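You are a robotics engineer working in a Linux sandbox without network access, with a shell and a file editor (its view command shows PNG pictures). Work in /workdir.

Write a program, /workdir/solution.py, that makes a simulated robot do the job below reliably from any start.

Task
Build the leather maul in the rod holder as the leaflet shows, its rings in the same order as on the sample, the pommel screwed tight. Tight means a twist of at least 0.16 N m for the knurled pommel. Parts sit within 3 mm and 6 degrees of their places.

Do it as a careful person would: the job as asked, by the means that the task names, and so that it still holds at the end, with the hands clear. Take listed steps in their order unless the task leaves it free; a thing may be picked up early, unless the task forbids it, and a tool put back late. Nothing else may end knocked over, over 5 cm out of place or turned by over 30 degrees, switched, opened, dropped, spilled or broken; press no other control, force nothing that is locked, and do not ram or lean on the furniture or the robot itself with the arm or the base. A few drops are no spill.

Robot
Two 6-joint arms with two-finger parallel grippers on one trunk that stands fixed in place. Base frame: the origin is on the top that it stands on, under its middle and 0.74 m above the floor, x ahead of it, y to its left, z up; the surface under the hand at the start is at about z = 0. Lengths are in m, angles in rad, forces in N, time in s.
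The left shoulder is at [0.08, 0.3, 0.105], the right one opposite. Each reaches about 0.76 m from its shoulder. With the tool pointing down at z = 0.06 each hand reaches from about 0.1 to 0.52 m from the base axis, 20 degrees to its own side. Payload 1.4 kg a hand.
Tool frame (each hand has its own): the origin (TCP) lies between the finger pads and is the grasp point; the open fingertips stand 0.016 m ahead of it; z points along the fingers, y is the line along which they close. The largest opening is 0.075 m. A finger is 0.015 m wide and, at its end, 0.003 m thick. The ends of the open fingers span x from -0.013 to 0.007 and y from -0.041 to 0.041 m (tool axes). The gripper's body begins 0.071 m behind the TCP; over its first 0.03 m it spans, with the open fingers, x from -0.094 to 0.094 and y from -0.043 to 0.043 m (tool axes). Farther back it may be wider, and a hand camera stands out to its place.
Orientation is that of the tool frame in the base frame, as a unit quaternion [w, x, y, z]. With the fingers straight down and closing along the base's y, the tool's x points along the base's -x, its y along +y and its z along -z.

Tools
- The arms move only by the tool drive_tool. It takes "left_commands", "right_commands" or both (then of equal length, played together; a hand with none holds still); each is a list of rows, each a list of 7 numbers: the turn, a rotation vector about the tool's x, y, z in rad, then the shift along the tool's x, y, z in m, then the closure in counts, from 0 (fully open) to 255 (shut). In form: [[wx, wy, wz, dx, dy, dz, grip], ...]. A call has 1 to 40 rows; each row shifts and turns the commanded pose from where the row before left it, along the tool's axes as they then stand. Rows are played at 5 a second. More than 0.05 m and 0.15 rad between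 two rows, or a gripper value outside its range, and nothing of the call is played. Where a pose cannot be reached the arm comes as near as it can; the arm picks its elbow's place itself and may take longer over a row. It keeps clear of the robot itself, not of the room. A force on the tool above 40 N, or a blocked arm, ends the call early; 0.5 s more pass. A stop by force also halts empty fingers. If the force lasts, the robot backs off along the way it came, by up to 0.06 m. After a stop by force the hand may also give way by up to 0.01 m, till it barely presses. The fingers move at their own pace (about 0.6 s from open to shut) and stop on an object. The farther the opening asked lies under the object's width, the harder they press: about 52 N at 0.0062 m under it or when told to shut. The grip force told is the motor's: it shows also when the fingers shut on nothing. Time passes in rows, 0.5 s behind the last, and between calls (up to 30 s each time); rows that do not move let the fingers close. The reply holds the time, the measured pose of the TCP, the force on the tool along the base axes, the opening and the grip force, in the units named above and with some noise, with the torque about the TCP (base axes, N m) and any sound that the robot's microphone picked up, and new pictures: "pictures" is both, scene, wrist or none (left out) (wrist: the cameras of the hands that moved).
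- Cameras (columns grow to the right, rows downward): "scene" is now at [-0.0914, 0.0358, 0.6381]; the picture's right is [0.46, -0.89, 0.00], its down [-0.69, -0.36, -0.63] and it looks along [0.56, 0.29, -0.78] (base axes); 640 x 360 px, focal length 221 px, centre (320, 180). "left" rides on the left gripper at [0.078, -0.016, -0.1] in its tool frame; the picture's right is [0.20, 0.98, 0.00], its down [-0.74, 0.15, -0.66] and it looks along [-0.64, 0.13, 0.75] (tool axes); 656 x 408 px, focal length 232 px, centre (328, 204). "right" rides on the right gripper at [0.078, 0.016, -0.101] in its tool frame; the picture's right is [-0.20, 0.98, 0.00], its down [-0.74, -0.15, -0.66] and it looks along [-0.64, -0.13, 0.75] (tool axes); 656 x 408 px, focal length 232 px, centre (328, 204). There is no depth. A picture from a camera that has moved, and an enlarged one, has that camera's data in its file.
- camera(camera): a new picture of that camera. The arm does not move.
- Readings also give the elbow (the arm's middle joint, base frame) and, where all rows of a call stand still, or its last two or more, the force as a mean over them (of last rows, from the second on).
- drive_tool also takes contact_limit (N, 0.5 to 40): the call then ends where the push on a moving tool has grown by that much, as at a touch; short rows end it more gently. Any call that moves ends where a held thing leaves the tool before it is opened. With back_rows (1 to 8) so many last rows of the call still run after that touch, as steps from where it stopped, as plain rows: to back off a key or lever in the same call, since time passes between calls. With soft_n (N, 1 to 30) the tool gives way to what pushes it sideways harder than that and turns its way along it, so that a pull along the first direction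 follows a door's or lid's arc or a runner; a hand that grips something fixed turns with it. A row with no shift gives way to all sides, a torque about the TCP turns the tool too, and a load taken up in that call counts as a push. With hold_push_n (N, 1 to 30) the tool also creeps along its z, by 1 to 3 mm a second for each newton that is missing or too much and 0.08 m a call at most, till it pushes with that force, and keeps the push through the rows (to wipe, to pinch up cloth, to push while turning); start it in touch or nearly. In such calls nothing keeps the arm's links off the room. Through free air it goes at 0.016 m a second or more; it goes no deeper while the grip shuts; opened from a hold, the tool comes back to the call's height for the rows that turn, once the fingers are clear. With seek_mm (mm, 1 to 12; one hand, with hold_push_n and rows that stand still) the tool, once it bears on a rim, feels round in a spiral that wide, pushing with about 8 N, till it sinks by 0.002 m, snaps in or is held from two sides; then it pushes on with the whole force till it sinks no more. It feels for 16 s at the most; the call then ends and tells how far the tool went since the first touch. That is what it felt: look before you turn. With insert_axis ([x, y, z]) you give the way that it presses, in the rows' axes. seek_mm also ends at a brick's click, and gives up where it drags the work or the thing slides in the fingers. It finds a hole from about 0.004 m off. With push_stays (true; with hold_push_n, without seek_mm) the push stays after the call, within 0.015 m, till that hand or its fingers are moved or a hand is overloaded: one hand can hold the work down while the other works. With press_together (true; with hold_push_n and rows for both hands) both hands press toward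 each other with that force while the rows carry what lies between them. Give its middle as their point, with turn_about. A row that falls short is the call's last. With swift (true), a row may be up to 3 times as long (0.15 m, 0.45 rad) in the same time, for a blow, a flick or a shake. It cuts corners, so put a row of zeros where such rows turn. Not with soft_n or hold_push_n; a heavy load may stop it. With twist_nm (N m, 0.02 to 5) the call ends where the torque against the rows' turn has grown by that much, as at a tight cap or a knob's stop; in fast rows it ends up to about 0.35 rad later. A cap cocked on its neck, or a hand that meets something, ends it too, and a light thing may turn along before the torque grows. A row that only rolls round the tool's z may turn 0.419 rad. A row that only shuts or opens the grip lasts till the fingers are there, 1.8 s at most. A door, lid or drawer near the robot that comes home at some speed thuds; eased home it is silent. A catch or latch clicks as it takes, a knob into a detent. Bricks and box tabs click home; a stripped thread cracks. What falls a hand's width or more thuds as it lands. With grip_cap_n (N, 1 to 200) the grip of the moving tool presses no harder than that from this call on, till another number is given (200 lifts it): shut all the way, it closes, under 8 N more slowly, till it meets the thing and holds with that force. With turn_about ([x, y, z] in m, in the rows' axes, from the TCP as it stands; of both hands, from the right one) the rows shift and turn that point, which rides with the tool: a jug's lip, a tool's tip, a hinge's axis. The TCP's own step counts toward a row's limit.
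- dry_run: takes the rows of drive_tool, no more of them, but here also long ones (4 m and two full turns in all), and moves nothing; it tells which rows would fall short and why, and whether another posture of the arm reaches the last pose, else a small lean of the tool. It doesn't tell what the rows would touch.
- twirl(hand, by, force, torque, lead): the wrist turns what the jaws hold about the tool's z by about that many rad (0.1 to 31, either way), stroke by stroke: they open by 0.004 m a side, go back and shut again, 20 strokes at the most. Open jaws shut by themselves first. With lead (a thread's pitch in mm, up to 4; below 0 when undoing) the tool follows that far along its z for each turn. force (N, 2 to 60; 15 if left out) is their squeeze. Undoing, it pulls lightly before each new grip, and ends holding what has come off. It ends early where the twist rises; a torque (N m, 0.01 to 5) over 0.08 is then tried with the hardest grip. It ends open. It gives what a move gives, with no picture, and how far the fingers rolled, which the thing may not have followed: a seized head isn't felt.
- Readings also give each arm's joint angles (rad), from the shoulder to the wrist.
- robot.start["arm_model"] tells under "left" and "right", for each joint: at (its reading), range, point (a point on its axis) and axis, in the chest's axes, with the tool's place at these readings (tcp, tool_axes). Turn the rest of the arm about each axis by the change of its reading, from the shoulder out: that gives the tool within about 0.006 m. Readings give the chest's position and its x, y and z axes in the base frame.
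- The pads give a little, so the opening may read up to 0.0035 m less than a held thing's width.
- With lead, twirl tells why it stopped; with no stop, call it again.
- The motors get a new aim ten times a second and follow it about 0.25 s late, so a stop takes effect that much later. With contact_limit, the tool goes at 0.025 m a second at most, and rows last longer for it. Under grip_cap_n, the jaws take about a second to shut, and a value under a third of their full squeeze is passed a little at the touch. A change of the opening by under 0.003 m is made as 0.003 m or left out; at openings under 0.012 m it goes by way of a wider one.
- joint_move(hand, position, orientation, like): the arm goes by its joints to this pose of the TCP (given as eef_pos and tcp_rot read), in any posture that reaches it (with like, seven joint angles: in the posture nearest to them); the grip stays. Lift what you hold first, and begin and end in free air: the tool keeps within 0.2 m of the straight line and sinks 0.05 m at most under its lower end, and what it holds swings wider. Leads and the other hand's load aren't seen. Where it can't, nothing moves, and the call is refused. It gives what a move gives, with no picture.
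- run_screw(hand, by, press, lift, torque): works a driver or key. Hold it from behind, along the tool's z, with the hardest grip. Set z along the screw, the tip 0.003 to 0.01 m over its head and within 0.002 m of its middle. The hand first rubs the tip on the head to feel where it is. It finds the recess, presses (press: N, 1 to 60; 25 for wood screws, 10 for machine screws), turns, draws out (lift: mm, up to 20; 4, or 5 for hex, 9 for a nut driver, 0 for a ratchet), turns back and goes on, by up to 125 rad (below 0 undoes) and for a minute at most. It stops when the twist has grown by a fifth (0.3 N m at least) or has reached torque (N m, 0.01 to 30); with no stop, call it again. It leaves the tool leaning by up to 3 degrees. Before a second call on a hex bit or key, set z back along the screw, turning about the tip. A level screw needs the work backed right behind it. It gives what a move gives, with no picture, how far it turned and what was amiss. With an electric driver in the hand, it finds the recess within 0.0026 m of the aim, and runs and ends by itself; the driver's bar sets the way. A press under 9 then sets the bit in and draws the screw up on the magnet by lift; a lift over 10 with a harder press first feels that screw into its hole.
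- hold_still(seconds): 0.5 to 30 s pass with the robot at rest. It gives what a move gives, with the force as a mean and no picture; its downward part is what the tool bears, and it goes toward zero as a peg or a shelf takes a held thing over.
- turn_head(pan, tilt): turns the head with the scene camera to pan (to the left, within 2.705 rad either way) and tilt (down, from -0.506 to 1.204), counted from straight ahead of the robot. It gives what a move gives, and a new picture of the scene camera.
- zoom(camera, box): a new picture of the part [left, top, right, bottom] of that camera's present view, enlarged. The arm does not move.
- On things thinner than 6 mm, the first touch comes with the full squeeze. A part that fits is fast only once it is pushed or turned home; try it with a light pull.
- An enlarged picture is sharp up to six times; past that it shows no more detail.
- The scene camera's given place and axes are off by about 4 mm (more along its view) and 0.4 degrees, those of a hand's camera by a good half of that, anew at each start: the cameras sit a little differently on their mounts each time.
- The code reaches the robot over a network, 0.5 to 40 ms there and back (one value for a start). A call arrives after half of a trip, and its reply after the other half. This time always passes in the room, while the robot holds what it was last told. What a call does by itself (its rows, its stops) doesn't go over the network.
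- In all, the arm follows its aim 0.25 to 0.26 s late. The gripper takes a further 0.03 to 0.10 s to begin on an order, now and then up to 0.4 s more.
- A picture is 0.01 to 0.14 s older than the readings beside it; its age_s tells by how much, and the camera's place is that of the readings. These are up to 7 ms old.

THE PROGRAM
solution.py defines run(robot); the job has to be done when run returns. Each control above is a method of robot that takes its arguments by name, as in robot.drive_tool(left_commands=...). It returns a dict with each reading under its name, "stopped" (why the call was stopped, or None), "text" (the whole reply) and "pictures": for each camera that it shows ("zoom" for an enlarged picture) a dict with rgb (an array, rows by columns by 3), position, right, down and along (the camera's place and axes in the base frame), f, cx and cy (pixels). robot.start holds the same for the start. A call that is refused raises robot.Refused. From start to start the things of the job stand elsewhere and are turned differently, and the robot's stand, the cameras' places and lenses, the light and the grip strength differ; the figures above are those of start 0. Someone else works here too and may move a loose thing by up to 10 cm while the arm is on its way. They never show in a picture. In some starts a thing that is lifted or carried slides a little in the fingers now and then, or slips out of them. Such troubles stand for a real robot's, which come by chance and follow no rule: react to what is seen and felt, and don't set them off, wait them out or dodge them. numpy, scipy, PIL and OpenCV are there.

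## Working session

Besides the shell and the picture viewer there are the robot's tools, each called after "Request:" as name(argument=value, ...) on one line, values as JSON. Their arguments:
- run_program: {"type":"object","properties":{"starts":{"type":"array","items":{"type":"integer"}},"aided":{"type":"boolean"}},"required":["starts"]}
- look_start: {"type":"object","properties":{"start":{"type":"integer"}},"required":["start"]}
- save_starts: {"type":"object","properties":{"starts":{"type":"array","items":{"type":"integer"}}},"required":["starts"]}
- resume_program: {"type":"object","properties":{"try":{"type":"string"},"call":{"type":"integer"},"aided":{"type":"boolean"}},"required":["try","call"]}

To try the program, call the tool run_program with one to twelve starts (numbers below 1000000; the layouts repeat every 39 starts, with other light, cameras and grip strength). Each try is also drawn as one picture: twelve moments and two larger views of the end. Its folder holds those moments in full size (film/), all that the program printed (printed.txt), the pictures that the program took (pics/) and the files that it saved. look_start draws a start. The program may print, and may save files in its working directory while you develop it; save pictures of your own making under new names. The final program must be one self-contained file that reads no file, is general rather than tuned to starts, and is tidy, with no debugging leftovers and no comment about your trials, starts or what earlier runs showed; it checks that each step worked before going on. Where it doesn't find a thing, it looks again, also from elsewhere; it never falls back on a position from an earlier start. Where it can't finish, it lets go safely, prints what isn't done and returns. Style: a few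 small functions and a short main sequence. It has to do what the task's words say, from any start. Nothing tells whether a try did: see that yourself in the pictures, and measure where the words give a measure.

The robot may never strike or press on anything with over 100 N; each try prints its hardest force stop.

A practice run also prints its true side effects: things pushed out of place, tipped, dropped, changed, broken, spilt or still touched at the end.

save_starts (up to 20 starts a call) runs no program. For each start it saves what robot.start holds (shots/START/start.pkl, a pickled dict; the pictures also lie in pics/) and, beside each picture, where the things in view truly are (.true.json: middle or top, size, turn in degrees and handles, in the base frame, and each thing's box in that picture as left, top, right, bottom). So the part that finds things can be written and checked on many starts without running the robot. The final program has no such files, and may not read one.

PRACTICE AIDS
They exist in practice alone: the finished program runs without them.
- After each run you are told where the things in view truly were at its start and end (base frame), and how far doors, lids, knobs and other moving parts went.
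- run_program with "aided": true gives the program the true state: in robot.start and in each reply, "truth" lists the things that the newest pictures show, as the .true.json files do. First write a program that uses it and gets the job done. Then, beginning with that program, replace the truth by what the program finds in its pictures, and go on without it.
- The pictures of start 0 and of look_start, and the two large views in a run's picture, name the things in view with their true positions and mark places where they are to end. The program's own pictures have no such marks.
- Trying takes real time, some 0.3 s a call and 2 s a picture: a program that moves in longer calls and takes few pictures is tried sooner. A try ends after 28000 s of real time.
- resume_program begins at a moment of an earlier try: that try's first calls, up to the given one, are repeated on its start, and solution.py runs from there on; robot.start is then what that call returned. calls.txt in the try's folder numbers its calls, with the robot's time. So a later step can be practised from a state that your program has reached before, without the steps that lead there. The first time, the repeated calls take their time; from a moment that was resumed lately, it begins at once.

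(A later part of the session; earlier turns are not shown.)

```bash
cd /workdir; python - <<'E'
import cv2, numpy as np
names="539 542 544 555 556 558 559 565 567 568 570 571 574 575 576 577 580 585 590 598".split()
ims=[]
for n in names:
    im=cv2.imread(f'runs/052_start1011/pics/{n}_zoom.png'); im=cv2.resize(im,(380,236)); cv2.putText(im,n,(5,20),0,.7,(0,0,255),2); ims.append(im)
cv2.imwrite('/tmp/m1011a.png',np.vstack([np.hstack(ims[i:i+4]) for i in range(0,20,4)]))
E
cat src/30_arm.py; cat dev/s8.py
```

```text
# ---------------------------------------------------------------- the arms

JOINTS = [0, 1, 3, 4, 5, 6]
SQUARE = np.array([0, 0, 90, 90, 90, 0]) * DEG
PARKED = np.array([0, -38, 97, 6, 90, 80]) * DEG
TUCKED = np.array([0, -30, 105, 50, 90, 0]) * DEG
FRICTION = np.array([1.1, 1.2, 1.3, 2., 1.4, 1.3]) * DEG
STIFFNESS = np.array([80., 80., 80., 10., 10., 10.])
WIDEST = 75 * MM
LINK_BALLS = [[(60, 20, 40), (60, 55, 40), (78, 100, 48)],
              [(80, 160, 36), (80, 200, 32), (80, 240, 32), (80, 280, 34), (80, 320, 42), (80, 369, 66)],
              [(100, 415, 60), (150, 429, 48), (195, 429, 42), (235, 429, 42), (275, 429, 44)],
              [(325, 429, 42), (365, 405, 40), (360, 355, 40), (405, 357, 40)],
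              [(325, 355, 35)]]


class Arm:
    """One arm: its kinematics, how far its joints and its base stand from their readings, and what it was last told."""

    def __init__(self, robot, hand):
        self.robot, self.hand = robot, hand
        self.offsets, self.shift, self.doubt = np.zeros(6), np.zeros(3), np.diag([2 * DEG] * 6 + [.006, .006, 0]) ** 2
        model, chest = robot.start["arm_model"][hand], robot.start["chest position"]
        self.zero, self.range, self.axes = (np.array(model[key])[JOINTS] for key in ("at", "range", "axis"))
        self.pivots = np.array(model["point"])[JOINTS] + chest
        tool_axes = Rotation.from_matrix(np.transpose(model["tool_axes"])).as_matrix()
        self.tool = Pose(np.add(model["tcp"], chest), tool_axes)
        self.pivots, self.axes, self.tool, self.zero = *self.joints(SQUARE), self.forward(SQUARE), SQUARE
        self.read(robot.start)
        self.told, self.opening, self.held, self.refuge = self.pose, WIDEST, None, None
        self.view = Picture(robot.start["pictures"][hand])
        self.mount = self.pose.inverse @ self.view.pose
        fingers, quality = fit(self.view, [Fingers(self.width)], self.pose, .003)
        self.mount_error = self.pose.inverse @ fingers.p * (quality > .6)
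        self.bear(self.q)

    def links(self, q):
        """Turn and shift of each link from the square posture, for one posture or many."""
        R, t, turns, shifts = np.eye(3), self.shift, [], []
        for pivot, axis, change in zip(self.pivots, unit(self.axes), (q + self.offsets - self.zero).T):
            step = turn(change[..., None] * axis)
            R, t = R @ step, t + (R @ (pivot - step @ pivot)[..., None])[..., 0]
            turns.append(R)
            shifts.append(t)
        return np.array(turns), np.array(shifts)

    def joints(self, q):
        R, t = self.links(q)
        return np.einsum("kij,kj->ki", R, self.pivots) + t, np.einsum("kij,kj->ki", R, self.axes)

    def forward(self, q):
        R, t = self.links(q)
        return Pose(t[-1], R[-1]) @ self.tool

    def reading(self, q):
        """The tool's pose as the robot reads it in a posture."""
        return self.forward(q - self.offsets) + -self.shift

    def hand_balls(self, opening, held=None):
        """Balls (x, y, z, radius) in the tool's frame round the fingers, the gripper, the camera and what is held."""
        balls = [(x, side * (opening / 2 / MM + r - 1), 16 - back, r) for side in (-1, 1)
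                 for back, r in ((3, 3), (12, 4), (26, 7), (45, 11), (65, 14))
                 for x in np.linspace(8 - r, 1.5 * r - 8 - 1.15 * back, 3)]
        balls += [(x, y, -83, 20) for x in (-8, -45, -78) for y in (-25, 25)]
        balls += [(-44, 0, -120, 33), (-44, 0, -160, 33), (40, 0, -122, 15)]
        balls += [(85, -16 * np.sign(self.pivots[0, 1]), -112, 22)]
        balls = np.array(balls) * MM
        balls[:, 3] += .06 * norm(balls[:, :3])
        for solid in held.kind.shape if held else ():
            low, high, r = solid.z[0], solid.z[-1], solid.r.max()
            small = min(r, (high - low) / 2)
            heights = np.linspace(low + small, high - small, 10)[:, None] * UP
            points = circle(np.arange(10) * .63) * (r - small) + heights
            balls = np.vstack([balls, np.c_[held.pose @ points, np.full(10, small)]])
        return balls

    def body(self, qs, opening, held=None):
        """Middles of balls round the whole arm for some postures, their radii, and the links that they ride on."""
        arm = [(k, x * MM, self.pivots[0, 1], z * MM, (r + 2 * k) * MM)
               for k, link in enumerate(LINK_BALLS) for x, z, r in link]
        hand = self.hand_balls(opening, held)
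        balls = np.vstack([arm, np.c_[np.full(len(hand), 5), self.tool @ hand[:, :3], hand[:, 3]]])
        links = balls[:, 0].astype(int)
        R, t = self.links(np.atleast_2d(qs))
        return np.einsum("knij,kj->nki", R[links], balls[:, 1:4]) + t[links].swapaxes(0, 1), balls[:, 4], links

    def jacobian(self, q, point):
        pivots, axes = self.joints(q)
        return np.c_[np.cross(axes, point - pivots), axes].T

    def solve(self, pose, spare=DEG):
        """The posture for a pose of the tool, with so much to spare in the joints and some in its reach, or None."""
        base, shoulder, elbow, bend = self.pivots[:4]
        centre = np.r_[self.pivots[5, :2], self.pivots[4, 2]]
        motion = (pose + -self.shift) @ self.tool.inverse
        wrist = motion @ centre - base
        heading = np.arctan2(wrist[1], wrist[0])
        pitch, side, roll = Rotation.from_matrix(turn(-UP * heading) @ motion.R).as_euler("YXZ")
        reach = base + wrist @ turn(UP * heading) - turn([0, pitch, 0]) @ (centre - bend) - shoulder
        upper, fore, reach = (v[0] + 1j * v[2] for v in (elbow - shoulder, bend - elbow, reach))
        cosine = (abs(reach) ** 2 - abs(upper) ** 2 - abs(fore) ** 2) / (2 * abs(upper * fore))
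        stretched = abs(upper) + abs(fore) - abs(reach) < .002 + .13 * spare
        if stretched or cosine < -.98 or norm(wrist * FLAT) < .05 + .2 * min(spare, 0):
            return None
        fold = np.angle(fore / upper) + np.arccos(min(cosine, .99))
        swing = np.angle((upper + fore * np.exp(-1j * fold)) / reach)
        signs = np.sign(self.axes[range(6), [2, 1, 1, 1, 0, 2]])
        q = SQUARE - self.offsets + signs * [heading, swing, fold, pitch - swing - fold, side, roll]
        return q if (q > self.range[:, 0] + spare).all() and (q < self.range[:, 1] - spare).all() else None

    def bearing(self, point):
        return np.arctan2(*(point - self.pivots[0])[1::-1])

    def read(self, reply):
        w, x, y, z = reply[self.hand + "_tcp_rot"]
        self.read_pose = Pose(np.array(reply[self.hand + "_eef_pos"]), Rotation.from_quat([x, y, z, w]).as_matrix())
        self.q = np.array(reply[self.hand + "_joint angles"])[JOINTS]
        self.mend = self.forward(self.q) @ self.reading(self.q).inverse
        self.pose, self.width, self.reply = self.mend @ self.read_pose, reply[self.hand + "_gripper_width"], reply

    def learn(self, seen, true):
        """Mends the kinematics by a level thing that is seen off its true place, and gives it as it is then seen."""
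        from_tool, miss = self.pose.inverse @ seen, np.r_[true.p - seen.p, np.cross(seen.axis, true.axis)[:2]]
        slopes = np.c_[self.jacobian(self.q, seen.p), np.eye(6, 3)][:5]
        trust = np.linalg.inv(slopes @ self.doubt @ slopes.T + np.diag([.006, .006, .003, DEG, DEG]) ** 2)
        if miss @ trust @ miss < 30 and true.axis[2] > .999:
            gain = self.doubt @ slopes.T @ trust
            self.offsets, self.shift = np.split(np.r_[self.offsets, self.shift] + gain @ miss, [6])
            self.doubt -= gain @ slopes @ self.doubt
            self.read(self.reply)
        return self.pose @ from_tool

    def bear(self, q):
        """Sets how far a command has to lead each joint, either way, before it moves with its load in this posture."""
        sag = self.jacobian(q, self.forward(q).p)[2] * (self.held.kind.weight if self.held else 0) / STIFFNESS
        self.lead = np.array([sag - FRICTION, sag + FRICTION])

    def allowed(self, pose, way_out):
        """Whether the robot keeps enough room to its own body at a pose, all round it and on the way out."""
        around = [Pose(pose.p + .012 * way, turn(np.cross(UP, way) * 2 * DEG) @ pose.R) for way in COMPASS]
        q = self.solve(pose + way_out)
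        as_read = self.reading(q) @ self.forward(q).inverse
        poses = [self.told, *map(self.reading, np.linspace(self.q, q, 9)[1:]), *(as_read @ pose for pose in around)]
        steps = [a.inverse @ b for a, b in zip(poses, poses[1:])]
        rows = [[*turn_vector(step.R).tolist(), *step.p.tolist(), 0] for step in steps]
        return "short" not in self.robot.dry_run(**{self.hand + "_commands": rows})["text"]

    def drive(self, poses, step=.045, **options):
        """Moves straight from pose to pose, as the robot reads them."""
        rows = []
        for pose in poses:
            shift, spin = pose.p - self.told.p, turn_vector(self.told.R.T @ pose.R)
            count = int(max(norm(shift) / step, norm(spin) / min(3.1 * step + .06, .14))) + 1
            for k in range(count):
                row = np.r_[spin, shift @ self.told.R @ turn(spin * k / count)] / count
                rows.append([*row.tolist(), round(255 * (1 - self.opening / WIDEST))])
            self.told = pose
        for first in range(0, len(rows), 40):
            self.read(self.robot.drive_tool(**{self.hand + "_commands": rows[first:first + 40]}, **options))
            stopped, short = self.reply["stopped"], "out of reach" in self.reply["text"]
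            miss = norm(self.told.p - self.read_pose.p) if first + 40 >= len(rows) else np.inf
            if stopped and "blocked" in stopped and miss < .035:
                self.jump(self.told)
            elif stopped or short:
                self.jump(self.read_pose)
                if stopped or miss > .012:
                    raise Stopped(stopped or "a pose is out of reach")

    def sweep(self, start, goal):
        """Postures, a row apart, on the way that is straight in the joints."""
        R, t = (v[-1] for v in self.links(np.linspace(start, goal, 9)))
        reach = norm(np.diff(R @ self.tool.p + t, axis=0)).max() / .04
        spin = norm(turn_vector(R[1:] @ R[:-1].transpose(0, 2, 1))).max() / .13
        return list(np.linspace(start, goal, int(8 * max(reach, spin)) + 2)[1:])

    def jump(self, pose):
        """A short move after which the commanded pose is known again."""
        q, self.told = np.insert(self.q, 2, 0).tolist(), self.read_pose
        orientation = np.roll(Rotation.from_matrix(pose.R).as_quat(), 1).tolist()
        self.read(self.robot.joint_move(hand=self.hand, position=pose.p.tolist(), orientation=orientation, like=q))
        self.told = pose

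    def follow(self, qs, step=.045, **options):
        """Goes through postures closely: each joint's command leads by what its load and its friction take."""
        ways = (np.diff([self.q, *qs], axis=0) / (.1 * step)).clip(-1, 1)
        leads = self.lead.mean(0) + .7 * FRICTION * ways
        commands = np.array([*(qs + leads), qs[-1] + leads[-1], qs[-1] + self.lead.mean(0)])
        self.drive([self.reading(q) for q in commands.clip(*(self.range + [.01, -.01]).T)], **options)

    def glide(self, poses, step=.012, enough=1., **options):
        """Follows straight lines from pose to pose, as far as they are in reach if that share is enough."""
        path = [self.pose]
        for goal in poses:
            start = path[-1]
            shift, spin = goal.p - start.p, turn_vector(goal.R @ start.R.T)
            shares = np.linspace(0, 1, int(max(norm(shift), .1 * norm(spin)) / step) + 2)[1:]
            path += [Pose(start.p + share * shift, turn(share * spin) @ start.R) for share in shares]
        qs = list(itertools.takewhile(lambda q: q is not None, (self.solve(pose, -5 * DEG) for pose in path)))
        if len(qs) < max(enough * len(path), 2):
            raise Trouble("a pose is out of reach")
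        self.follow(np.array(qs[1:]) + self.q - qs[0], step, **options)

    def nudge(self, goal, point, slack, tries=5, step=.008):
        """Brings a point of the tool to its place at the goal, in pulses that break the joints' friction."""
        for _ in range(tries):
            miss = np.r_[goal @ point - self.pose @ point, turn_vector(goal.R @ self.pose.R.T)] / slack
            change = fewest_joints(self.jacobian(self.q, self.pose @ point) / np.c_[slack], miss)
            if abs(miss).max() < 1 or not change.any():
                return
            start, way, middle = self.q, np.sign(change), self.lead.mean(0)
            lead = np.choose(way.astype(int) + 1, [self.lead[0], middle, self.lead[1]])
            push = change + lead + way * np.minimum(.6 * abs(change), abs(lead - middle) / 2)
            ramp = np.linspace(lead, change + lead, int(norm(goal @ point - self.pose @ point) / step) + 2)[1:-1]
            self.drive([self.reading(start + q) for q in (*ramp, push, change + middle)])
            went = self.q - start
            stuck = way * np.clip(abs(change), .004, .01)
            shortfall = np.clip((change - went) / 2, -.006, .006)
            self.lead += [way < 0, way > 0] * np.where(abs(went) < .0008, stuck, shortfall)

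    def press(self, way, force, seconds, **options):
        """Creeps one way until the tool bears with a force."""
        rows = [[0, 0, 0, 0, 0, 0, round(255 * (1 - self.opening / WIDEST))]] * round(5 * seconds)
        options.update({self.hand + "_commands": rows}, hold_push_n=force, insert_axis=(way @ self.pose.R).tolist())
        self.read(self.robot.drive_tool(**options))
        self.jump(self.read_pose)

    def jaws(self, opening, **options):
        self.opening = min(opening, WIDEST)
        self.drive([self.told], **options)

    def fingers(self):
        """The fingers, as a cover."""
        return [Fingers(self.width, (self.held.pose @ (UP * self.held.kind.waist))[1] if self.held else 0)], self.pose

    def balls(self, q):
        points, radii, _ = self.body(q, self.opening)
        return Balls(points[0][radii > .012], radii[radii > .012])

    def mended(self, picture):
        """A picture from the hand's camera, with that camera in its true place."""
        picture.pose = self.mend @ picture.pose + self.pose.R @ -self.mount_error
        return picture

    def look(self, point, zoom):
        """An enlarged picture of a point."""
        self.view.pose = self.pose @ self.mount
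        return self.mended(enlarge(self.robot, self.hand, self.view, self.view.project(point), zoom))


@dataclass(eq=False)
class Balls:
    """An arm's bulk."""
    middles: np.ndarray
    radii: np.ndarray

    def distance(self, points):
        return (distance.cdist(points.reshape(-1, 3), self.middles) - self.radii).min(1).reshape(points.shape[:-1])

    def hides(self, points, eye):
        return self.distance(np.linspace(points, eye + .06 * unit(points - eye), 40)).min(0) < -.005


def fewest_joints(jacobian, miss):
    """A change of few joints that mends most of the miss."""
    damping = (.03 if abs(miss[3:]).max() < 1 else .0005) * (jacobian ** 2).sum(0)
    used = np.array(list(itertools.product((0, 1), repeat=6)))
    parts = jacobian * used[:, None]
    changes = np.linalg.solve(parts.transpose(0, 2, 1) @ parts + np.diag(damping), (miss @ parts)[..., None])[..., 0]
    costs = norm(miss - changes @ jacobian.T) ** 2 + (used * 1e-4 + changes ** 2) @ damping
    return changes[1:][costs[1:].argmin()]


def enlarge(robot, camera, view, pixel, zoom):
    half = view.size / zoom / 2
    middle = np.clip(pixel, half, view.size - half)
    return Picture(robot.zoom(camera=camera, box=np.r_[middle - half, middle + half].tolist())["pictures"]["zoom"])

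# real survey on the pictures of a run: python s8.py 39_159
from rp import *
import resource,time,u2
def rss(t): print(t,resource.getrusage(0).ru_maxrss//1024,'MB','%.1fs'%time.process_time(),end=' | ')
class Replay(Stub):
    def __init__(s,a,first=0):
        Stub.__init__(s,int(a.split('_')[1])%39);s.files=[f for f in sorted(glob.glob(rdir(a)+'/pics/*.png')) if not os.path.basename(f).startswith('000')][first:]
    def next(s,name):
        f=s.files.pop(0);p=json.load(open(f[:-4]+'.json'));p['rgb']=cv2.imread(f)[:,:,::-1].copy();return {'pictures':{name:p}}
    def turn_head(s,**k): return s.next('scene')
    def zoom(s,**k): return s.next('zoom')
def replay(a):
    b=Bench(Replay(a))
    for arm in b.arms: arm.q=PARKED.copy();arm.pose=arm.told=arm.forward(arm.q)
    return b
if __name__=='__main__':
    rss('start');b=replay(sys.argv[1]);rss('bench')
    for n in('photograph','overhead','find_top','find_fixtures','ring_order','find_rod','find_round'):
        def w(*a,f=getattr(u2,n),n=n): r=f(*a);rss(n);return r
        setattr(u2,n,w)
    b.survey();print()
    print([(t.kind.name[-4:],(t.pose.p*1e3).round(),round(t.quality,2)) for t in b.loose if t.kind is ROD],len(b.loose))
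```

View /tmp/m1011a.png

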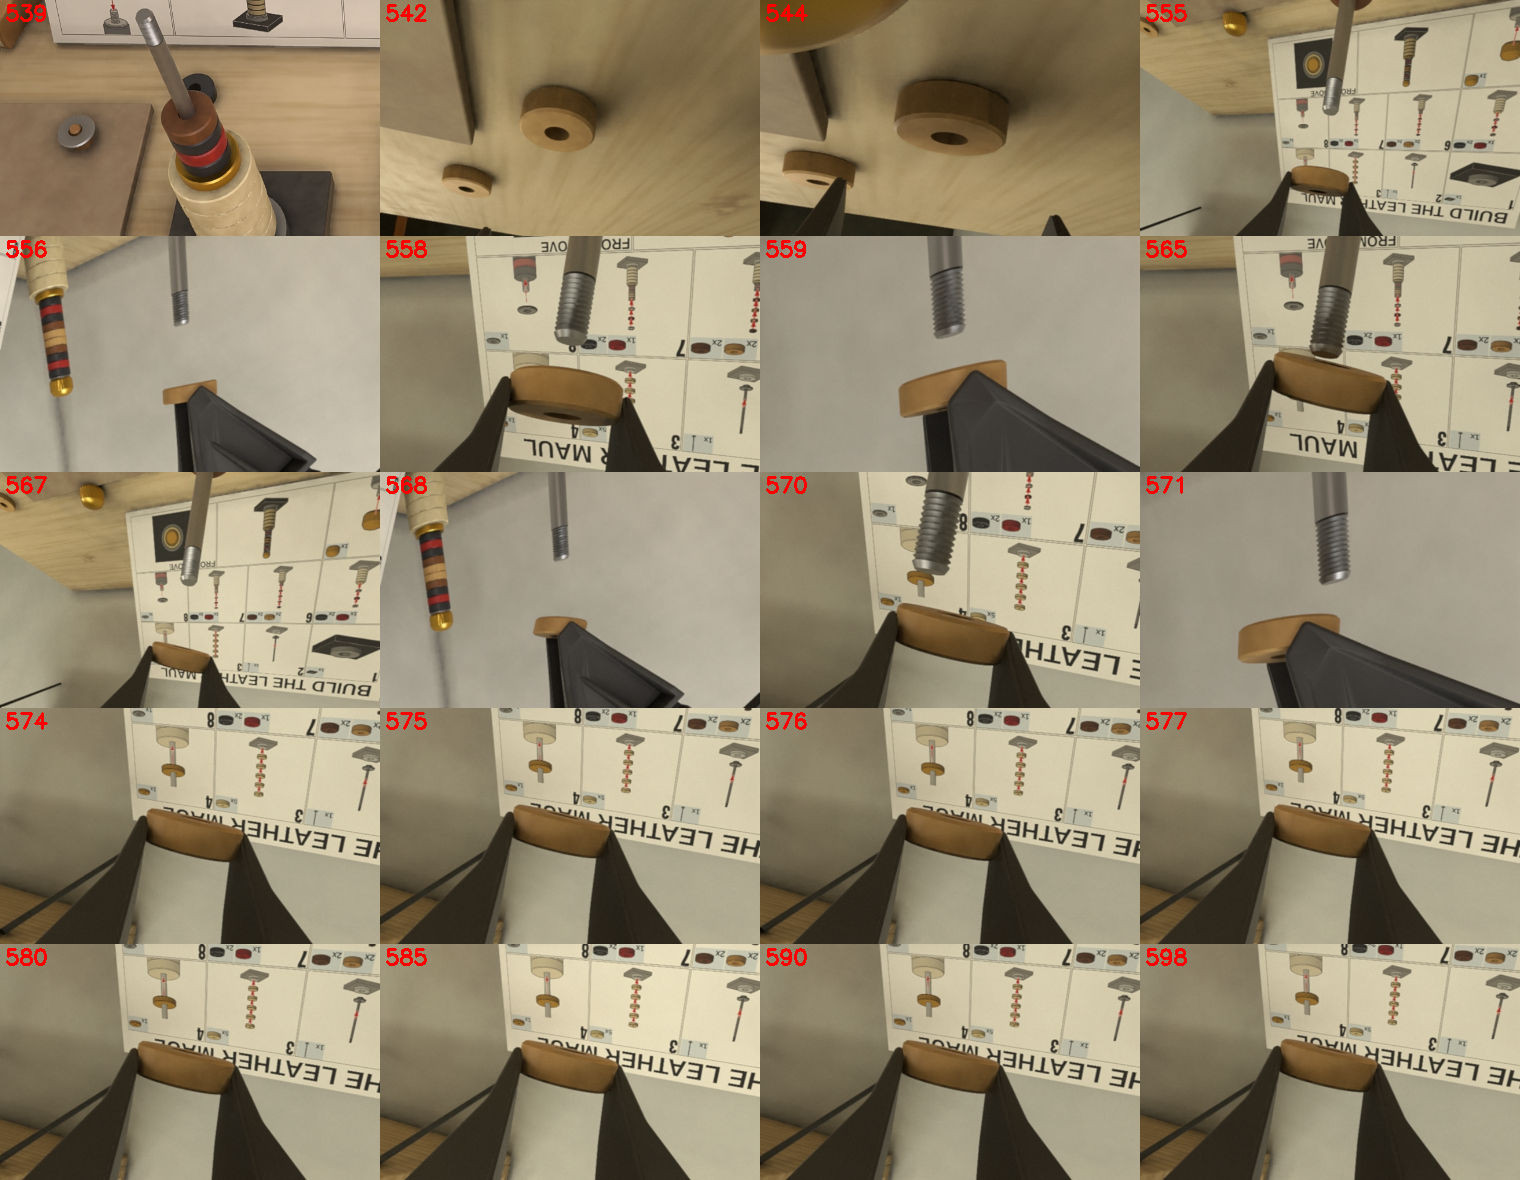

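```bash
cd /workdir; cat dev/rp.py; sed -n 1,60p dev/u2.py; cat src/20_outline.py; cat runs/052_start1011/pics/565_zoom.json
```

```text
from u2 import *
def dec(o):
    if isinstance(o,list): return [dec(x) for x in o]
    if isinstance(o,dict):
        c=globals()[o['@']];return c(**{k:(v if k=='profile' else dec(v)) for k,v in o.items() if k!='@'})
    return o
def rdir(a): r,st=a.split('_');return glob.glob(f'/workdir/runs/{int(r):03d}*_start{st}*')[0]
def fits(d):
    f=open(d+'/fits.pkl','rb');o=[]
    while 1:
        try: o.append(pickle.load(f))
        except Exception: return o
def picmap(d,_c={}):
    if d not in _c:
        zs=[int(l.split()[0]) for l in open(d+'/calls.txt') if l.split()[-1]=='zoom'];fs=sorted(glob.glob(d+'/pics/*zoom.png'),key=lambda f:int(os.path.basename(f).split('_')[0]))
        _c[d]=dict(zip(zs[::-1],fs[::-1]))
    return _c[d]
def pic_of(d,call,_c={}):
    p=loadpic(picmap(d)[call])
    if d not in _c: _c[d]={F['call']:F['cam'] for F in fits(d)}
    c=_c[d].get(call,p.pose.p);p.pose=Pose(*c) if isinstance(c,tuple) else Pose(c,p.pose.R);return p
def args(F):
    a=dec(F['args']);a[3]=tuple(a[3]) if isinstance(a[3],list) else a[3];return a
def bench_at(a,k):
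    d=rdir(a);S=pickle.load(open(f'{d}/state{k:02d}.pkl','rb'));b=Bench(Stub(int(a.split('_')[1])%39));T=lambda L:[Thing(KINDS[n],Pose(p,R),c,q) for n,p,R,c,q in L]
    for arm,(p,R,o,mp,mR,q) in zip(b.arms,S['arms']): arm.q=q;arm.pose=arm.told=arm.forward(q);arm.opening=o
    b.top=box('bench',S['far']-[.9,1.16,.1],S['far']);fx=T(S['fixed']);b.holder,b.sample,b.pedestal=fx[:3];b.fixed=[b.top,*fx,*find_room(b.top,b.holder),*MOUNTS]
    b.loose,b.built,b.order,b.wood=T(S['loose']),T(S['built']),S['order'],S['wood'];return b
import sys,json,glob,pickle,os
sys.path.insert(0,'/workdir/dev')
for f in sorted(glob.glob('/workdir/src/[0-8]*.py')): exec(compile(open(f).read(),f,'exec'))
np.set_printoptions(precision=2,suppress=True,linewidth=170)
def loadpic(f):
    p=json.load(open(f[:-4]+'.json'));p['rgb']=cv2.imread(f)[:,:,::-1].copy();o=Picture(p);o.file=f;return o
def onplane(pic,uv,z):
    d=pic.ray(np.array(uv,float));return pic.pose.p+d*(z-pic.pose.p[2])/d[2]
def canvas(pic,g=1.3): return np.clip(pic.rgb[:,:,::-1]*g,0,255).astype('u1').copy()
def draw(im,pic,shape,pose,covers=()):
    P,t=outline(pic,shape,pose,covers)
    if len(P)==0: return im
    at=pic.project(pose@P);off,cl=nearest_edges(cv2.GaussianBlur(pic.lab,(0,0),1),at,t,2)
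    for u,o,c in zip(at,off,cl): cv2.circle(im,tuple(int(v) for v in u),1,(0,255,0) if c>.3 and abs(o)<1.2 else (0,0,255),-1)
    return im
def grid(ims,cols,scale=1,out='/tmp/m.png'):
    h=max(i.shape[0] for i in ims);w=max(i.shape[1] for i in ims)
    M=np.zeros((h*((len(ims)+cols-1)//cols),w*cols,3),'u1')
    for k,i in enumerate(ims): M[k//cols*h:k//cols*h+i.shape[0],k%cols*w:k%cols*w+i.shape[1]]=i
    cv2.imwrite(out,cv2.resize(M,None,fx=scale,fy=scale,interpolation=cv2.INTER_AREA if scale<1 else cv2.INTER_CUBIC))
class Stub:
    def dry_run(s,**k): return {'text':''}
    def __init__(s,n):
        s.start=pickle.load(open(f'/workdir/shots/{n}/start.pkl','rb'))
def arms_of(n):
    r=Stub(n);return [Arm(r,h) for h in('left','right')]
def survey_dir(n): return (glob.glob(f'/workdir/runs/029_start{156+n}')+glob.glob(f'/workdir/runs/0[12][0129]_start{117+n}')+glob.glob(f'/workdir/runs/018_start{n}'))[0]
def tiles_of(n): return [loadpic(f) for f in sorted(glob.glob(survey_dir(n)+'/pics/*zoom.png'))]
def truth_of(n):
    T=pickle.load(open(survey_dir(n)+'/truth.pkl','rb'))[0];o=[]
    for f in glob.glob(f'/workdir/shots/{n}/pics/*.true.json'):
        j=json.load(open(f));T=T+(j if isinstance(j,list) else j.get('things',[]))
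    for t in T:
        if 'centre' in t and not any(u['name']==t['name'] and norm(np.subtract(u['centre'],t['centre']))<.012 for u in o): o.append(t)
    return o
def wide_of(n): return loadpic(sorted(glob.glob(survey_dir(n)+'/pics/*scene.png'))[-1])
def view_of(n,_c={}):
    if not _c: _c.update(pickle.load(open('/tmp/views.pkl','rb')))
    return Picture(_c[n])
def crop(im,u,r=70,s=1.5,text=''):
    u=np.array(u).astype(int)+r;c=cv2.resize(cv2.copyMakeBorder(im,r,r,r,r,0)[max(u[1]-r,0):u[1]+r,max(u[0]-r,0):u[0]+r],None,fx=s,fy=s)
    cv2.putText(c,text,(2,14),0,.45,(255,255,0),1);return c
def scan_of(n):
    v=view_of(n);return Scan(v,np.median(v.rgb[550:700,700:1000],(0,1)).astype('f4'))
def parked_arms(n):
    A=arms_of(n)
    for a,q in zip(A,pickle.load(open(survey_dir(n)+'/truth.pkl','rb'))[1]): a.q=q;a.pose=a.told=a.forward(q)
    return A
KINDS={k.name:k for k in(ROD,DISC,COLLAR,RING,WASHER,POMMEL,STAND,HOLDER,MAT,LEAFLET,SAMPLE,PEDESTAL)}
def saved(n):
    T,far=pickle.load(open(f'/tmp/fix{n}.pkl','rb'));return [Thing(KINDS[k],Pose(p,R),c,q) for k,p,R,q,c in T],far
def bench_of(n,rod=True):
    b=Bench(Stub(n));T,far=saved(n)
    for a in b.arms: a.q=PARKED.copy();a.pose=a.told=a.forward(a.q)
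    b.top=box('bench',far-[.9,1.16,.1],far);b.holder,b.sample,b.pedestal=T[:3];fx=[t for t in T if t.colour is None]
    b.fixed=[b.top,*fx,*find_room(b.top,b.holder),*MOUNTS]
    for t in T:
        if t.colour is not None and b.missing(t.kind): b.loose.append(t)
    if rod and n!=31: b.loose.append(Thing(ROD,Pose(*pickle.load(open(f'/tmp/rod{n}.pkl','rb')))))
    return b

# ---------------------------------------------------------------- shapes and their outlines in a picture

@dataclass
class Solid:
    """A convex body round the z axis: (radius, height) pairs in mm, from the bottom up."""
    profile: list
    sides: int = 0
    bore: float = 0.

    def __post_init__(self):
        self.r, self.z = np.array(self.profile, float).T * MM

    def hides(self, points, eye):
        """Which points lie behind it, all in its own frame."""
        ray = eye - points
        behind = np.zeros(len(points), bool)
        inner = np.cos(np.pi / self.sides) if self.sides else 1
        for r, low, high in zip((self.r[1:] + self.r[:-1]) / 2 * inner, self.z, self.z[1:]):
            enter, leave = np.clip(np.sort([(z - points[:, 2]) / ray[:, 2] for z in (low, high)], 0), 1e-3, 1)
            nearest = np.clip(-(points * ray * FLAT).sum(1) / norm(ray * FLAT) ** 2, enter, leave)
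            behind |= (enter < leave) & (norm((points + nearest[:, None] * ray) * FLAT) < r - .1 * MM)
        return behind

    def distance(self, points):
        out = norm(points * FLAT) - self.r.max()
        up = np.maximum(self.z[0] - points[..., 2], points[..., 2] - self.z[-1])
        return np.hypot(out.clip(0), up.clip(0)) + np.maximum(out, up).clip(None, 0)

    def corners(self):
        return (self.r[:, None, None] * self.rim(24)[0] + self.z[:, None, None] * UP).reshape(-1, 3)

    def rim(self, count):
        """Points round a rim of radius one, and the outward directions there."""
        out = circle((np.arange(count) + .5) * 2 * np.pi / count)
        if not self.sides:
            return out, out
        face = circle((np.arange(count) * self.sides // count + .5) * 2 * np.pi / self.sides)
        return out * np.cos(np.pi / self.sides) / (out * face).sum(1)[:, None], face

    def edges(self, eye):
        """Points on the edges that can be seen from the eye, and the edges' directions."""
        count = 6 * round(65 * self.r.max() ** .5)
        normals = np.vstack([[0, -1], unit(np.c_[np.diff(self.z), -np.diff(self.r)]), [0, 1]])
        rim, out = self.rim(count)
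        along, found = np.cross(UP, out), []
        for k, (r, z) in enumerate(zip(self.r, self.z)):
            points = r * rim + z * UP
            below, above = (((eye - points) * (n[0] * out + n[1] * UP)).sum(1) > 0 for n in normals[k:k + 2])
            seen = below | above if normals[k] @ normals[k + 1] < .91 else below ^ above
            found.append((points[seen], along[seen]))
        for z, facing in ((self.z[0], eye[2] < self.z[0]), (self.z[-1], eye[2] > self.z[-1])):
            if self.bore and facing:
                found.append(((self.bore * MM * rim + z * UP)[::2], along[::2]))
        for k, n in enumerate(normals[1:-1]):
            for side in self.flanks(eye, k, n):
                ends = self.r[k:k + 2, None] * side + self.z[k:k + 2, None] * UP
                number = min(int(norm(ends[1] - ends[0]) / self.r.max() * count / 8), count)
                points = np.linspace(*ends, number + 2)[1:-1]
                found.append((points, np.tile(unit(ends[1] - ends[0]), (number, 1))))
        return [np.vstack(column) for column in zip(*found)]

    def flanks(self, eye, k, normal):
        """Directions from the axis to the upright edges of the k-th band."""
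        if self.sides:
            corners = np.arange(self.sides) * 2 * np.pi / self.sides
            front = circle(corners + np.pi / self.sides) @ eye > self.r[k] * np.cos(np.pi / self.sides)
            return circle(corners[front | np.roll(front, 1)])
        cosine = (self.r[k] - normal[1] * (eye[2] - self.z[k]) / normal[0]) / norm(eye * FLAT)
        return circle(np.arctan2(eye[1], eye[0]) + np.arccos(cosine) * np.array([-1, 1])) if abs(cosine) < 1 else []


@dataclass
class Slab:
    """A box, in mm, known by the outline of its top."""
    length: float
    width: float
    height: float

    def hides(self, points, eye):
        top = UP * self.height * MM
        crossing = points + (eye - points) * (top - points)[:, 2:] / (eye - points)[:, 2:]
        return (points[:, 2] < top[2] - MM) & (self.distance(crossing) < 1e-6)

    def distance(self, points):
        out = abs(points - UP * self.height / 2 * MM) - np.array([self.length, self.width, self.height]) / 2 * MM
        return norm(out.clip(0)) + out.max(-1).clip(None, 0)

    def corners(self):
        half = np.array([self.length, self.width, self.height]) / 2 * MM
        top = np.array([[1, 1, 2], [-1, 1, 2], [-1, -1, 2], [1, -1, 2]]) * half
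        return np.vstack([top, top * FLAT])

    def edges(self, eye, count=30):
        starts = self.corners()[:4]
        ends = np.roll(starts, 1, 0)
        return np.linspace(starts, ends, count + 2)[1:-1].reshape(-1, 3), np.tile(unit(ends - starts), (count, 1))


@dataclass
class Placed:
    """A solid at some pose, as a piece of a larger shape."""
    solid: Solid
    pose: Pose

    def hides(self, points, eye):
        return self.solid.hides(self.pose.inverse @ points, self.pose.inverse @ eye)

    def edges(self, eye):
        points, along = self.solid.edges(self.pose.inverse @ eye)
        return self.pose @ points, along @ self.pose.R.T


def annulus(radius, height, bore):
    return [Solid([(radius - 1, 0), (radius, 1), (radius, height - 1), (radius - 1, height)], bore=bore)]


class Picture:
    def __init__(self, data):
        self.rgb, self.f, self.centre = data["rgb"], data["f"], np.array([data["cx"], data["cy"]])
        self.pose = Pose(np.array(data["position"]), np.array([data["right"], data["down"], data["along"]]).T)
        self.size, self.grains = np.array(self.rgb.shape[1::-1]), {}

    @cached_property
    def lab(self):
        white = np.clip(np.percentile(self.rgb[::4, ::4].max(2), 98) * 1.35, 170, 255)
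        return cv2.cvtColor((self.rgb / white).clip(0, 1).astype("f4"), cv2.COLOR_RGB2Lab)

    @cached_property
    def smooth(self):
        return cv2.GaussianBlur(self.lab, (0, 0), 1)

    def grain(self, blur):
        """The doubled direction of the edge through each pixel, as a complex number that shrinks for faint edges."""
        if blur not in self.grains:
            image = cv2.GaussianBlur(self.lab, (0, 0), blur)
            right, down = (cv2.Sobel(image, -1, k, 1 - k, scale=blur / 8) for k in (1, 0))
            self.grains[blur] = ((down - 1j * right) ** 2).sum(2) / ((right ** 2 + down ** 2).sum(2) + 1.5)
        return self.grains[blur]

    def project(self, points):
        local = self.pose.inverse @ points
        return self.centre + self.f * local[..., :2] / np.maximum(local[..., 2:], MM)

    def ray(self, pixel):
        return unit(self.pose.R @ np.r_[pixel - self.centre, self.f])

    def spot(self, pixel, height):
        ray = self.ray(pixel)
        return self.pose.p + ray * (height - self.pose.p[2]) / ray[2]

    def shows(self, pixels, border=3):
        return ((pixels > border) & (pixels < self.size - border)).all(-1)


def sample(image, pixels):
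    flat = (pixels.reshape(-1, 2) - .5).astype("f4")
    rows = np.vstack([flat, np.zeros((-len(flat) % 512, 2), "f4")]).reshape(-1, 512, 2)
    values = cv2.remap(image, rows, None, cv2.INTER_LINEAR, borderMode=cv2.BORDER_REPLICATE)
    return values.reshape(rows.size // 2, -1)[:len(flat)].reshape(pixels.shape[:-1] + image.shape[2:])


def hidden(points, eye, shape, pose):
    behind = [solid.hides(pose.inverse @ points, pose.inverse @ eye) for solid in shape]
    return np.any([np.zeros(len(points)), *behind], 0)


def outline(picture, shape, pose, covers, border=3):
    """A shape's visible edge points in its own frame, and the edges' directions in the picture."""
    eye, found = pose.inverse @ picture.pose.p, []
    for solid in shape:
        points, along = solid.edges(eye)
        free = ~np.any([other.hides(points, eye) & (other is not solid) for other in shape], 0)
        found.append((points[free], along[free]))
    points, along = (np.vstack(column) for column in zip(*found))
    pixels = picture.project(pose @ points)
    keep = picture.shows(pixels, border)
    for cover in covers:
        keep &= ~hidden(pose @ points, picture.pose.p, *cover)
    return points[keep], unit(picture.project(pose @ (points + .1 * MM * along)) - pixels)[keep]


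def nearest_edges(image, pixels, along, reach):
    """How far across each outline point the nearest clear edge lies, and how clear it is."""
    steps = np.arange(-reach - 1.5, reach + 1.6, .5)
    lines = pixels[:, None] + steps[:, None] * (along[:, ::-1] * [1, -1])[:, None]
    values = sum(sample(image, lines + k * along[:, None]) for k in (-2, 0, 2)) / 3
    slope = norm(values[:, 4:] - values[:, :-4])
    left, middle, right = slope[:, :-2], slope[:, 1:-1], slope[:, 2:]
    peaks = middle * ((middle >= left) & (middle > right))
    best = np.arange(len(pixels)), (peaks * np.exp(-.5 * (steps[3:-3] / reach) ** 2)).argmax(1)
    shift = .25 * (left - right)[best] / np.minimum((left + right - 2 * middle)[best], -1e-6)
    return steps[3:-3][best[1]] + np.clip(shift, -.5, .5), peaks[best] ** 2 / (peaks[best] ** 2 + 9)


class Match:
    """A shape's outline in a picture, at poses that are given as steps of a spread from a guess."""

    def __init__(self, picture, shape, guess, spread, covers):
        self.picture, self.shape, self.guess, self.spread, self.covers = picture, shape, guess, spread, covers

    def pose(self, x):
        return Pose(self.guess.p + (x @ self.spread)[:3], turn((x @ self.spread)[3:]) @ turn(turn_vector(self.guess.R)))

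    def outline(self, x):
        return outline(self.picture, self.shape, self.pose(x), self.covers)

    def pixels(self, points, xs):
        moves = xs @ self.spread
        return self.picture.project(self.guess.p + moves[:, None, :3] + points @ self.guess.R.T @ turn(-moves[:, 3:]))

    def slopes(self, points, along, x):
        """How far each step of the spread moves the outline across itself."""
        at = self.pixels(points, np.vstack([x, x + np.eye(len(x)) * 1e-3]))
        return ((at[1:] - at[0]) * along[:, ::-1] * [1, -1]).sum(2) / 1e-3

    def search(self):
        """A few rough matches: many guesses are improved side by side, on an ever sharper picture."""
        random, count = np.random.default_rng(0), len(self.spread)
        xs, best = 1.3 * random.normal(size=(1500, count)), np.zeros(count)
        for share in (1, 1, .7, .5, .35, .25, .15, .1):
            points, along = self.outline(best)
            if len(points) < 12:
                return []
            blur = np.clip(round(share * np.median(norm(self.slopes(points, along, best).T)) / 8), 1, 4)
            at = self.pixels(points, xs)
            grain = sample(self.picture.grain(blur)[..., None].view("f4"), at)
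            agreement = grain * ((along @ [[1], [1j]]) ** 2).view(float)
            scores = (agreement.sum(2) * self.picture.shows(at)).mean(1) - .006 * (xs ** 2).sum(1)
            kept = np.argsort(-scores)[:24] if len(xs) > 1000 else scores.reshape(-1, 24).argmax(0) * 24 + np.arange(24)
            kept = xs[kept[np.argsort(-scores[kept])]]
            pulls = kept[random.integers(12, size=(2, 15, 24))]
            moves = pulls[0] - pulls[1] + share * .3 * random.normal(size=(15, 24, count))
            moves *= random.random((15, 24, 1))
            xs, best = np.vstack([kept, *(kept + moves)]), kept[0]
        at = self.pixels(points, kept)
        return [x for k, x in enumerate(kept) if all(norm(at[k] - other).max() > 6 for other in at[:k])][:3]

    def refine(self, x):
        """The match that a rough one leads to, and the share of the outline that meets edges there."""
        for reach in (6, 4, 3, 2, 2):
            points, along = self.outline(x)
            if len(points) < 12:
                return x, 0.
            offset, clear = nearest_edges(self.picture.smooth, self.pixels(points, x[None])[0], along, reach)
            jacobian, step = self.slopes(points, along, x), np.zeros_like(x)
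            for _ in range(6):
                miss = offset - step @ jacobian
                weighted = jacobian * clear / (1 + (3 * miss / reach) ** 2)
                step = np.linalg.solve(weighted @ jacobian.T + np.eye(len(x)), weighted @ offset - x)
            x = x + step
        return x, float((clear / (1 + (miss / 1.2) ** 4)).mean())


def fit(picture, shape, guess, shift, tilt=0., spin=0., covers=()):
    """The pose near the guess at which the shape's outline meets the picture's edges, and the share that does."""
    spread = block_diag(shift * np.eye(3) if np.ndim(shift) < 2 else shift, guess.R * [*np.broadcast_to(tilt, 2), spin])
    match = Match(picture, shape, guess, spread[:, spread.any(0)].T, covers)
    found = [match.refine(x) for x in match.search()] or [(np.zeros(len(match.spread)), 0.)]
    x, quality = max(found, key=lambda pair: pair[1] - .005 * pair[0] @ pair[0])
    return match.pose(x), quality


def best_match(matches):
    return max(matches, key=lambda match: match[1])


def certain(found, name, least=.35):
    """The pose of a match, if it is good enough."""
    pose, quality = found
    if quality < least:
        raise Trouble(f"the {name} cannot be made out")
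    return pose


{"position": [0.1416, 0.2665, 0.2879], "right": [0.4006, 0.9074, -0.1267], "down": [0.1172, 0.0863, 0.9893], "along": [0.9087, -0.4112, -0.0718], "f": 811.2, "cx": 322.4, "cy": 344.7, "age_s": 0.04}
```

```bash
cd /workdir; cat src/25_parts.py | sed -n 1,140p; cat src/80_screw.py
```

```text
# ---------------------------------------------------------------- the things of the job

def unlike(colours, tint):
    """How far colours lie from a tint, allowing for a white sheen on it."""
    off, sheen = colours - np.float32(tint), np.float32([-.1, -.2, 0]) - np.float32(tint)
    return norm(off - (off @ sheen / (sheen @ sheen)).clip(0, .35)[..., None] * sheen)


@dataclass(eq=False)
class Kind:
    """A kind of thing. Its origin is the middle of its underside."""
    name: str
    shape: list
    tints: list = ()
    weight: float = 0.
    count: int = 1
    squeeze: float = 20.

    def __post_init__(self):
        corners = np.vstack([solid.corners() for solid in self.shape])
        self.radius, self.height = norm(corners * FLAT).max(), corners[:, 2].max()
        self.waist = norm(self.shape[-1].corners() * FLAT).max()

    def off_colour(self, colours):
        return np.min([unlike(colours, tint) for tint in self.tints], 0)


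@dataclass(eq=False)
class Thing:
    kind: Kind
    pose: Pose
    colour: object = None
    quality: float = 1.

    @property
    def middle(self):
        return self.pose @ (UP * self.kind.height / 2)

    @property
    def corners(self):
        return self.pose @ np.vstack([solid.corners() for solid in self.kind.shape])

    def distance(self, points):
        local = self.pose.inverse @ points
        return np.min([solid.distance(local) for solid in self.kind.shape], 0)


STEEL = [(-.1, -.2, -.18)]
BRASS = [(.15, .75, -.17), (.15, .6, -.24), (.08, .5, -.03)]
LEATHERS = {"black": (-.11, -.25, -.34), "red": (.85, -.18, -.36), "brown": (.25, .08, -.26), "tan": (.11, .18, -.04)}
DOME = [(15, 0), (18, 3.2), (18, 17.5), (14.6, 23.5), (13.5, 24.5), (7, 27), (.5, 28.3)]
ROD = Kind("rod", [Solid([(13.8, 0), (13.8, 10)], sides=6), Solid([(26, 10), (26, 15)]),
                   Solid([(5, 15), (5, 226.2), (4, 228)])], STEEL, 2.5, squeeze=200)
DISC = Kind("rawhide disc", annulus(28, 16, 5.5), [(-.03, .01, .02)], .5, 5)
COLLAR = Kind("brass collar", annulus(21, 9, 5.5), BRASS, 1.)
RING = Kind("leather ring", annulus(16.5, 10.5, 5.5), list(LEATHERS.values()), .1, 10)
WASHER = Kind("steel washer", annulus(15, 3, 5.5), STEEL, .15)
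POMMEL = Kind("pommel", [Solid(DOME)], BRASS, 1.5)
PARTS = [ROD, DISC, COLLAR, RING, WASHER, POMMEL]
STAND = Kind("wooden stand", annulus(23, 12, 15), [(.16, .18, -.12)])
HOLDER = Kind("rod holder", [Slab(120, 120, 18), Solid([(34, 18), (34, 32)])])
MAT = Kind("mat", [Slab(220, 260, 9)])
LEAFLET = Kind("leaflet", [Slab(304, 425, 0)])
SAMPLE = Kind("sample", [Solid([(28, 35), (28, 115)]), Solid([(21, 115), (21, 124)]), Solid([(16.5, 124), (16.5, 229)]),
                         Solid([(r, z + 232) for r, z in DOME])])
PEDESTAL = Kind("pedestal", [Slab(100, 100, 30)], [(.22, .2, -.15)])
MOUNTS = [Thing(Kind("post's foot", [Solid([(55, 0), (55, 70)])]), Pose(np.zeros(3))),
          Thing(Kind("camera post", [Solid([(32, 0), (32, 450)])]), Pose(np.zeros(3), turn([0, -.29, 0]))),
          *(Thing(Kind("base plate", [Slab(74, 214, 5)]), Pose(np.array([.06, y, 0]))) for y in (-.3, .3))]
SOCKET = [Solid([(14.3, 31.9), (14.3, 32)], sides=6)]
FINGER = np.array([[7, 5.3, -4], [5, 3.2, 16], [5, 0, 16], [-3.5, 0, 16], [-18.1, 0, 0]]) * MM
TIP = [Solid([(5, -50), (5, -18.4)]), Solid([(4.98, -18.4), (4.98, -1.85), (4, 0)])]


@dataclass
class Fingers:
    """Both fingers in the tool's frame."""
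    width: float
    middle: float = 0.

    def edges(self, eye):
        """The outlines of their ends; from the side, of the nearer one alone."""
        sides = [side for side in (-1, 1) if side * (eye[1] - self.middle) > -self.width / 2]
        corners = np.array([(FINGER + [0, self.width / 2, 0]) * [1, side, 1] + [0, self.middle, 0] for side in sides])
        starts, ends = corners[:, :-1].reshape(-1, 3), corners[:, 1:].reshape(-1, 3)
        return np.linspace(starts, ends, 10)[1:-1].reshape(-1, 3), np.tile(unit(ends - starts), (8, 1))

    def hides(self, points, eye):
        x, y, z = (points + unit(eye - points) * np.arange(0, .05, .002)[:, None, None]).T
        back, out = .0165 - z, abs(y - self.middle) - self.width / 2
        within = (back > 0) & (x < .0055 + .1 * back) & (x > -.004 - back)
        return (within & (out > -.0007) & (out < .004 + .25 * back)).any(1)


# ---------------------------------------------------------------- screwing the pommel down

TWIST = .25


def longest_stroke(bench):
    """The arm and hold that turn the pommel farthest, and the tool's poses at that turn's start, middle and end."""
    options, pommel = [], bench.built[-1]
    for arm, lean in itertools.product(bench.arms, (50, 60, 70)):
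        R = pointing(0, lean * DEG)
        hold = Thing(POMMEL, Pose(UP * .012 - R @ [0, 0, .008], R).inverse)
        things = [thing for thing in bench.obstacles(arm, parked=True) if thing not in (pommel, bench.built[0])]
        poses = [pose for _, pose in bench.reaches(arm, pommel.pose, hold, (0, .015), things, 5)]
        poses.sort(key=lambda pose: -np.arctan2(pose.axis[1], pose.axis[0]))
        breaks = [k for k in range(1, len(poses)) if angle(poses[k].axis, poses[k - 1].axis) > 6 * DEG]
        for run in np.split(np.array(poses), breaks):
            options += [(len(run) - lean / 5 + 2 * bench.whim(), arm, hold, run)] * (len(run) > 6)
    if not options:
        raise Trouble("the pommel cannot be turned")
    _, arm, hold, run = max(options, key=lambda option: option[0])
    return arm, hold, list(run[[1, len(run) // 2, -2]])


class Strokes:
    """Clockwise strokes of one hand round the pommel's axis."""

    def __init__(self, bench):
        self.bench, self.gap, self.stack = bench, .006, stack(bench.built[:-1], bench.built[-1].pose)
        self.arm, self.hold, self.poses = longest_stroke(bench)

    def look(self, pose, doubt, zoom=3):
        """Measures the gap to the washer, and gives the tool's pose close to another that is centred on the pommel."""
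        arm, guess = self.arm, pose @ self.hold.pose
        picture = arm.look(guess.p, zoom)
        pommel = certain(fit(picture, POMMEL.shape, guess, doubt, covers=[arm.fingers()]), "pommel on the rod", .3)
        covers, shift = [arm.fingers(), (POMMEL.shape, pommel)], leeway(guess.axis, max(doubt / 2, .003), .0005)
        top, quality = fit(picture, self.stack, pommel + guess.axis * -self.gap, shift, 5 * doubt, covers=covers)
        if quality > .25:
            self.gap, pommel.R = (top.inverse @ pommel.p)[2], top.R
        return mate(self.hold, pose, pommel)

    def approach(self):
        """Lowers the open fingers round the pommel at the stroke's end, and measures on the way to its start."""
        arm, end = self.arm, self.poses[-1]
        arm.opening = WIDEST
        self.bench.travel(arm, arm.solve(end + UP * HOVER))
        error = self.look(end, .011, 1.8) @ end.inverse
        for k in (2, 1, 0):
            pose = error @ self.poses[k]
            arm.refuge = pose + UP * HOVER
            arm.glide([pose])
            pose = self.look(pose, .004)
            error, self.poses[k] = pose @ self.poses[k].inverse, pose

    def turn(self):
        """Grips, turns, lets go and goes back. Tells whether the pommel resisted."""
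        arm, resisted = self.arm, False
        arm.nudge(self.poses[0], self.hold.middle, slack(1.5, 2, .03), 2)
        arm.jaws(0, grip_cap_n=30)
        check_grip(arm, POMMEL)
        try:
            arm.glide(self.poses[1:], twist_nm=TWIST)
        except Stopped as stop:
            resisted = "torque" in str(stop)
        arm.jaws(gape(POMMEL))
        arm.glide(self.poses[:1], .0135)
        shift = self.look(self.poses[0], .002).p - self.poses[0].p
        self.poses = [pose + shift for pose in self.poses]
        return resisted


def tighten(bench):
    """Turns the pommel for as long as it sinks, until it is down at the washer and resists two strokes in a row."""
    strokes, resisted, gaps = Strokes(bench), 0, []
    strokes.approach()
    while resisted < 2:
        resisted = resisted + 1 if strokes.turn() and strokes.gap < .005 else 0
        gaps.append(strokes.gap)
        if not resisted and len(gaps) > 9 and min(gaps[:-9]) - min(gaps) < .0003:
            raise Trouble("the pommel neither sinks nor comes tight")
```

Request:
save_starts(starts=[1011])

```text
shots/1011: start.pkl, pics/000_scene.true.json, pics/000_right.true.json, pics/000_left.true.json
```

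```bash
cd /workdir; cat src/10_geometry.py | sed -n 1,140p
```

```text
"""Builds the leather maul: rod, discs, collar, rings in the sample's order, washer, pommel."""
import itertools
from contextlib import suppress
from dataclasses import dataclass, field
from functools import cache, cached_property

import cv2
import numpy as np
from scipy import ndimage
from scipy.linalg import block_diag
from scipy.spatial import distance
from scipy.spatial.transform import Rotation

UP = np.array([0., 0., 1.])
FLAT = np.array([1., 1., 0.])
COMPASS = np.array([[1., 0., 0.], [0., 1., 0.], [-1., 0., 0.], [0., -1., 0.]])
DEG = np.pi / 180
MM = 1e-3


class Trouble(Exception):
    """A step did not work."""


class Misjudged(Trouble):
    """A part turns out to lie otherwise than a pick was planned for."""


class Stopped(Trouble):
    """A move was cut short."""


# ---------------------------------------------------------------- geometry

def norm(v):
    return np.linalg.norm(v, axis=-1)


def unit(v):
    return v / np.maximum(norm(v), 1e-12)[..., None]


def turn(vector):
    return Rotation.from_rotvec(vector).as_matrix()


def turn_vector(matrix):
    return Rotation.from_matrix(matrix).as_rotvec()


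def angle(a, b):
    return np.arctan2(norm(np.cross(a, b)), a @ b)


def align(a, b):
    """The smallest turn that takes direction a to direction b."""
    return turn(unit(np.cross(a, b)) * angle(a, b))


def circle(angles):
    return np.stack([np.cos(angles), np.sin(angles), np.zeros_like(angles)], -1)


def leeway(direction, along, across):
    """Freedom to shift by so much along a direction, and so much across it."""
    return across * np.eye(3) + (along - across) * np.outer(unit(direction), unit(direction))


def pointing(heading, lean):
    """Tool axes with level jaws and the fingers leaning from straight down toward a heading."""
    return turn(UP * heading) @ turn([0, np.pi - lean, 0])


@dataclass
class Pose:
    p: np.ndarray
    R: np.ndarray = field(default_factory=lambda: np.eye(3))

    def __matmul__(self, other):
        if isinstance(other, Pose):
            return Pose(self @ other.p, self.R @ other.R)
        return self.p + np.asarray(other) @ self.R.T

    def __add__(self, shift):
        return Pose(self.p + shift, self.R)

    @property
    def inverse(self):
        return Pose(-self.p @ self.R, self.R.T)

    @property
    def axis(self):
        return self.R[:, 2]

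    def turned(self, R, about):
        return Pose(about + R @ (self.p - about), R @ self.R)
```

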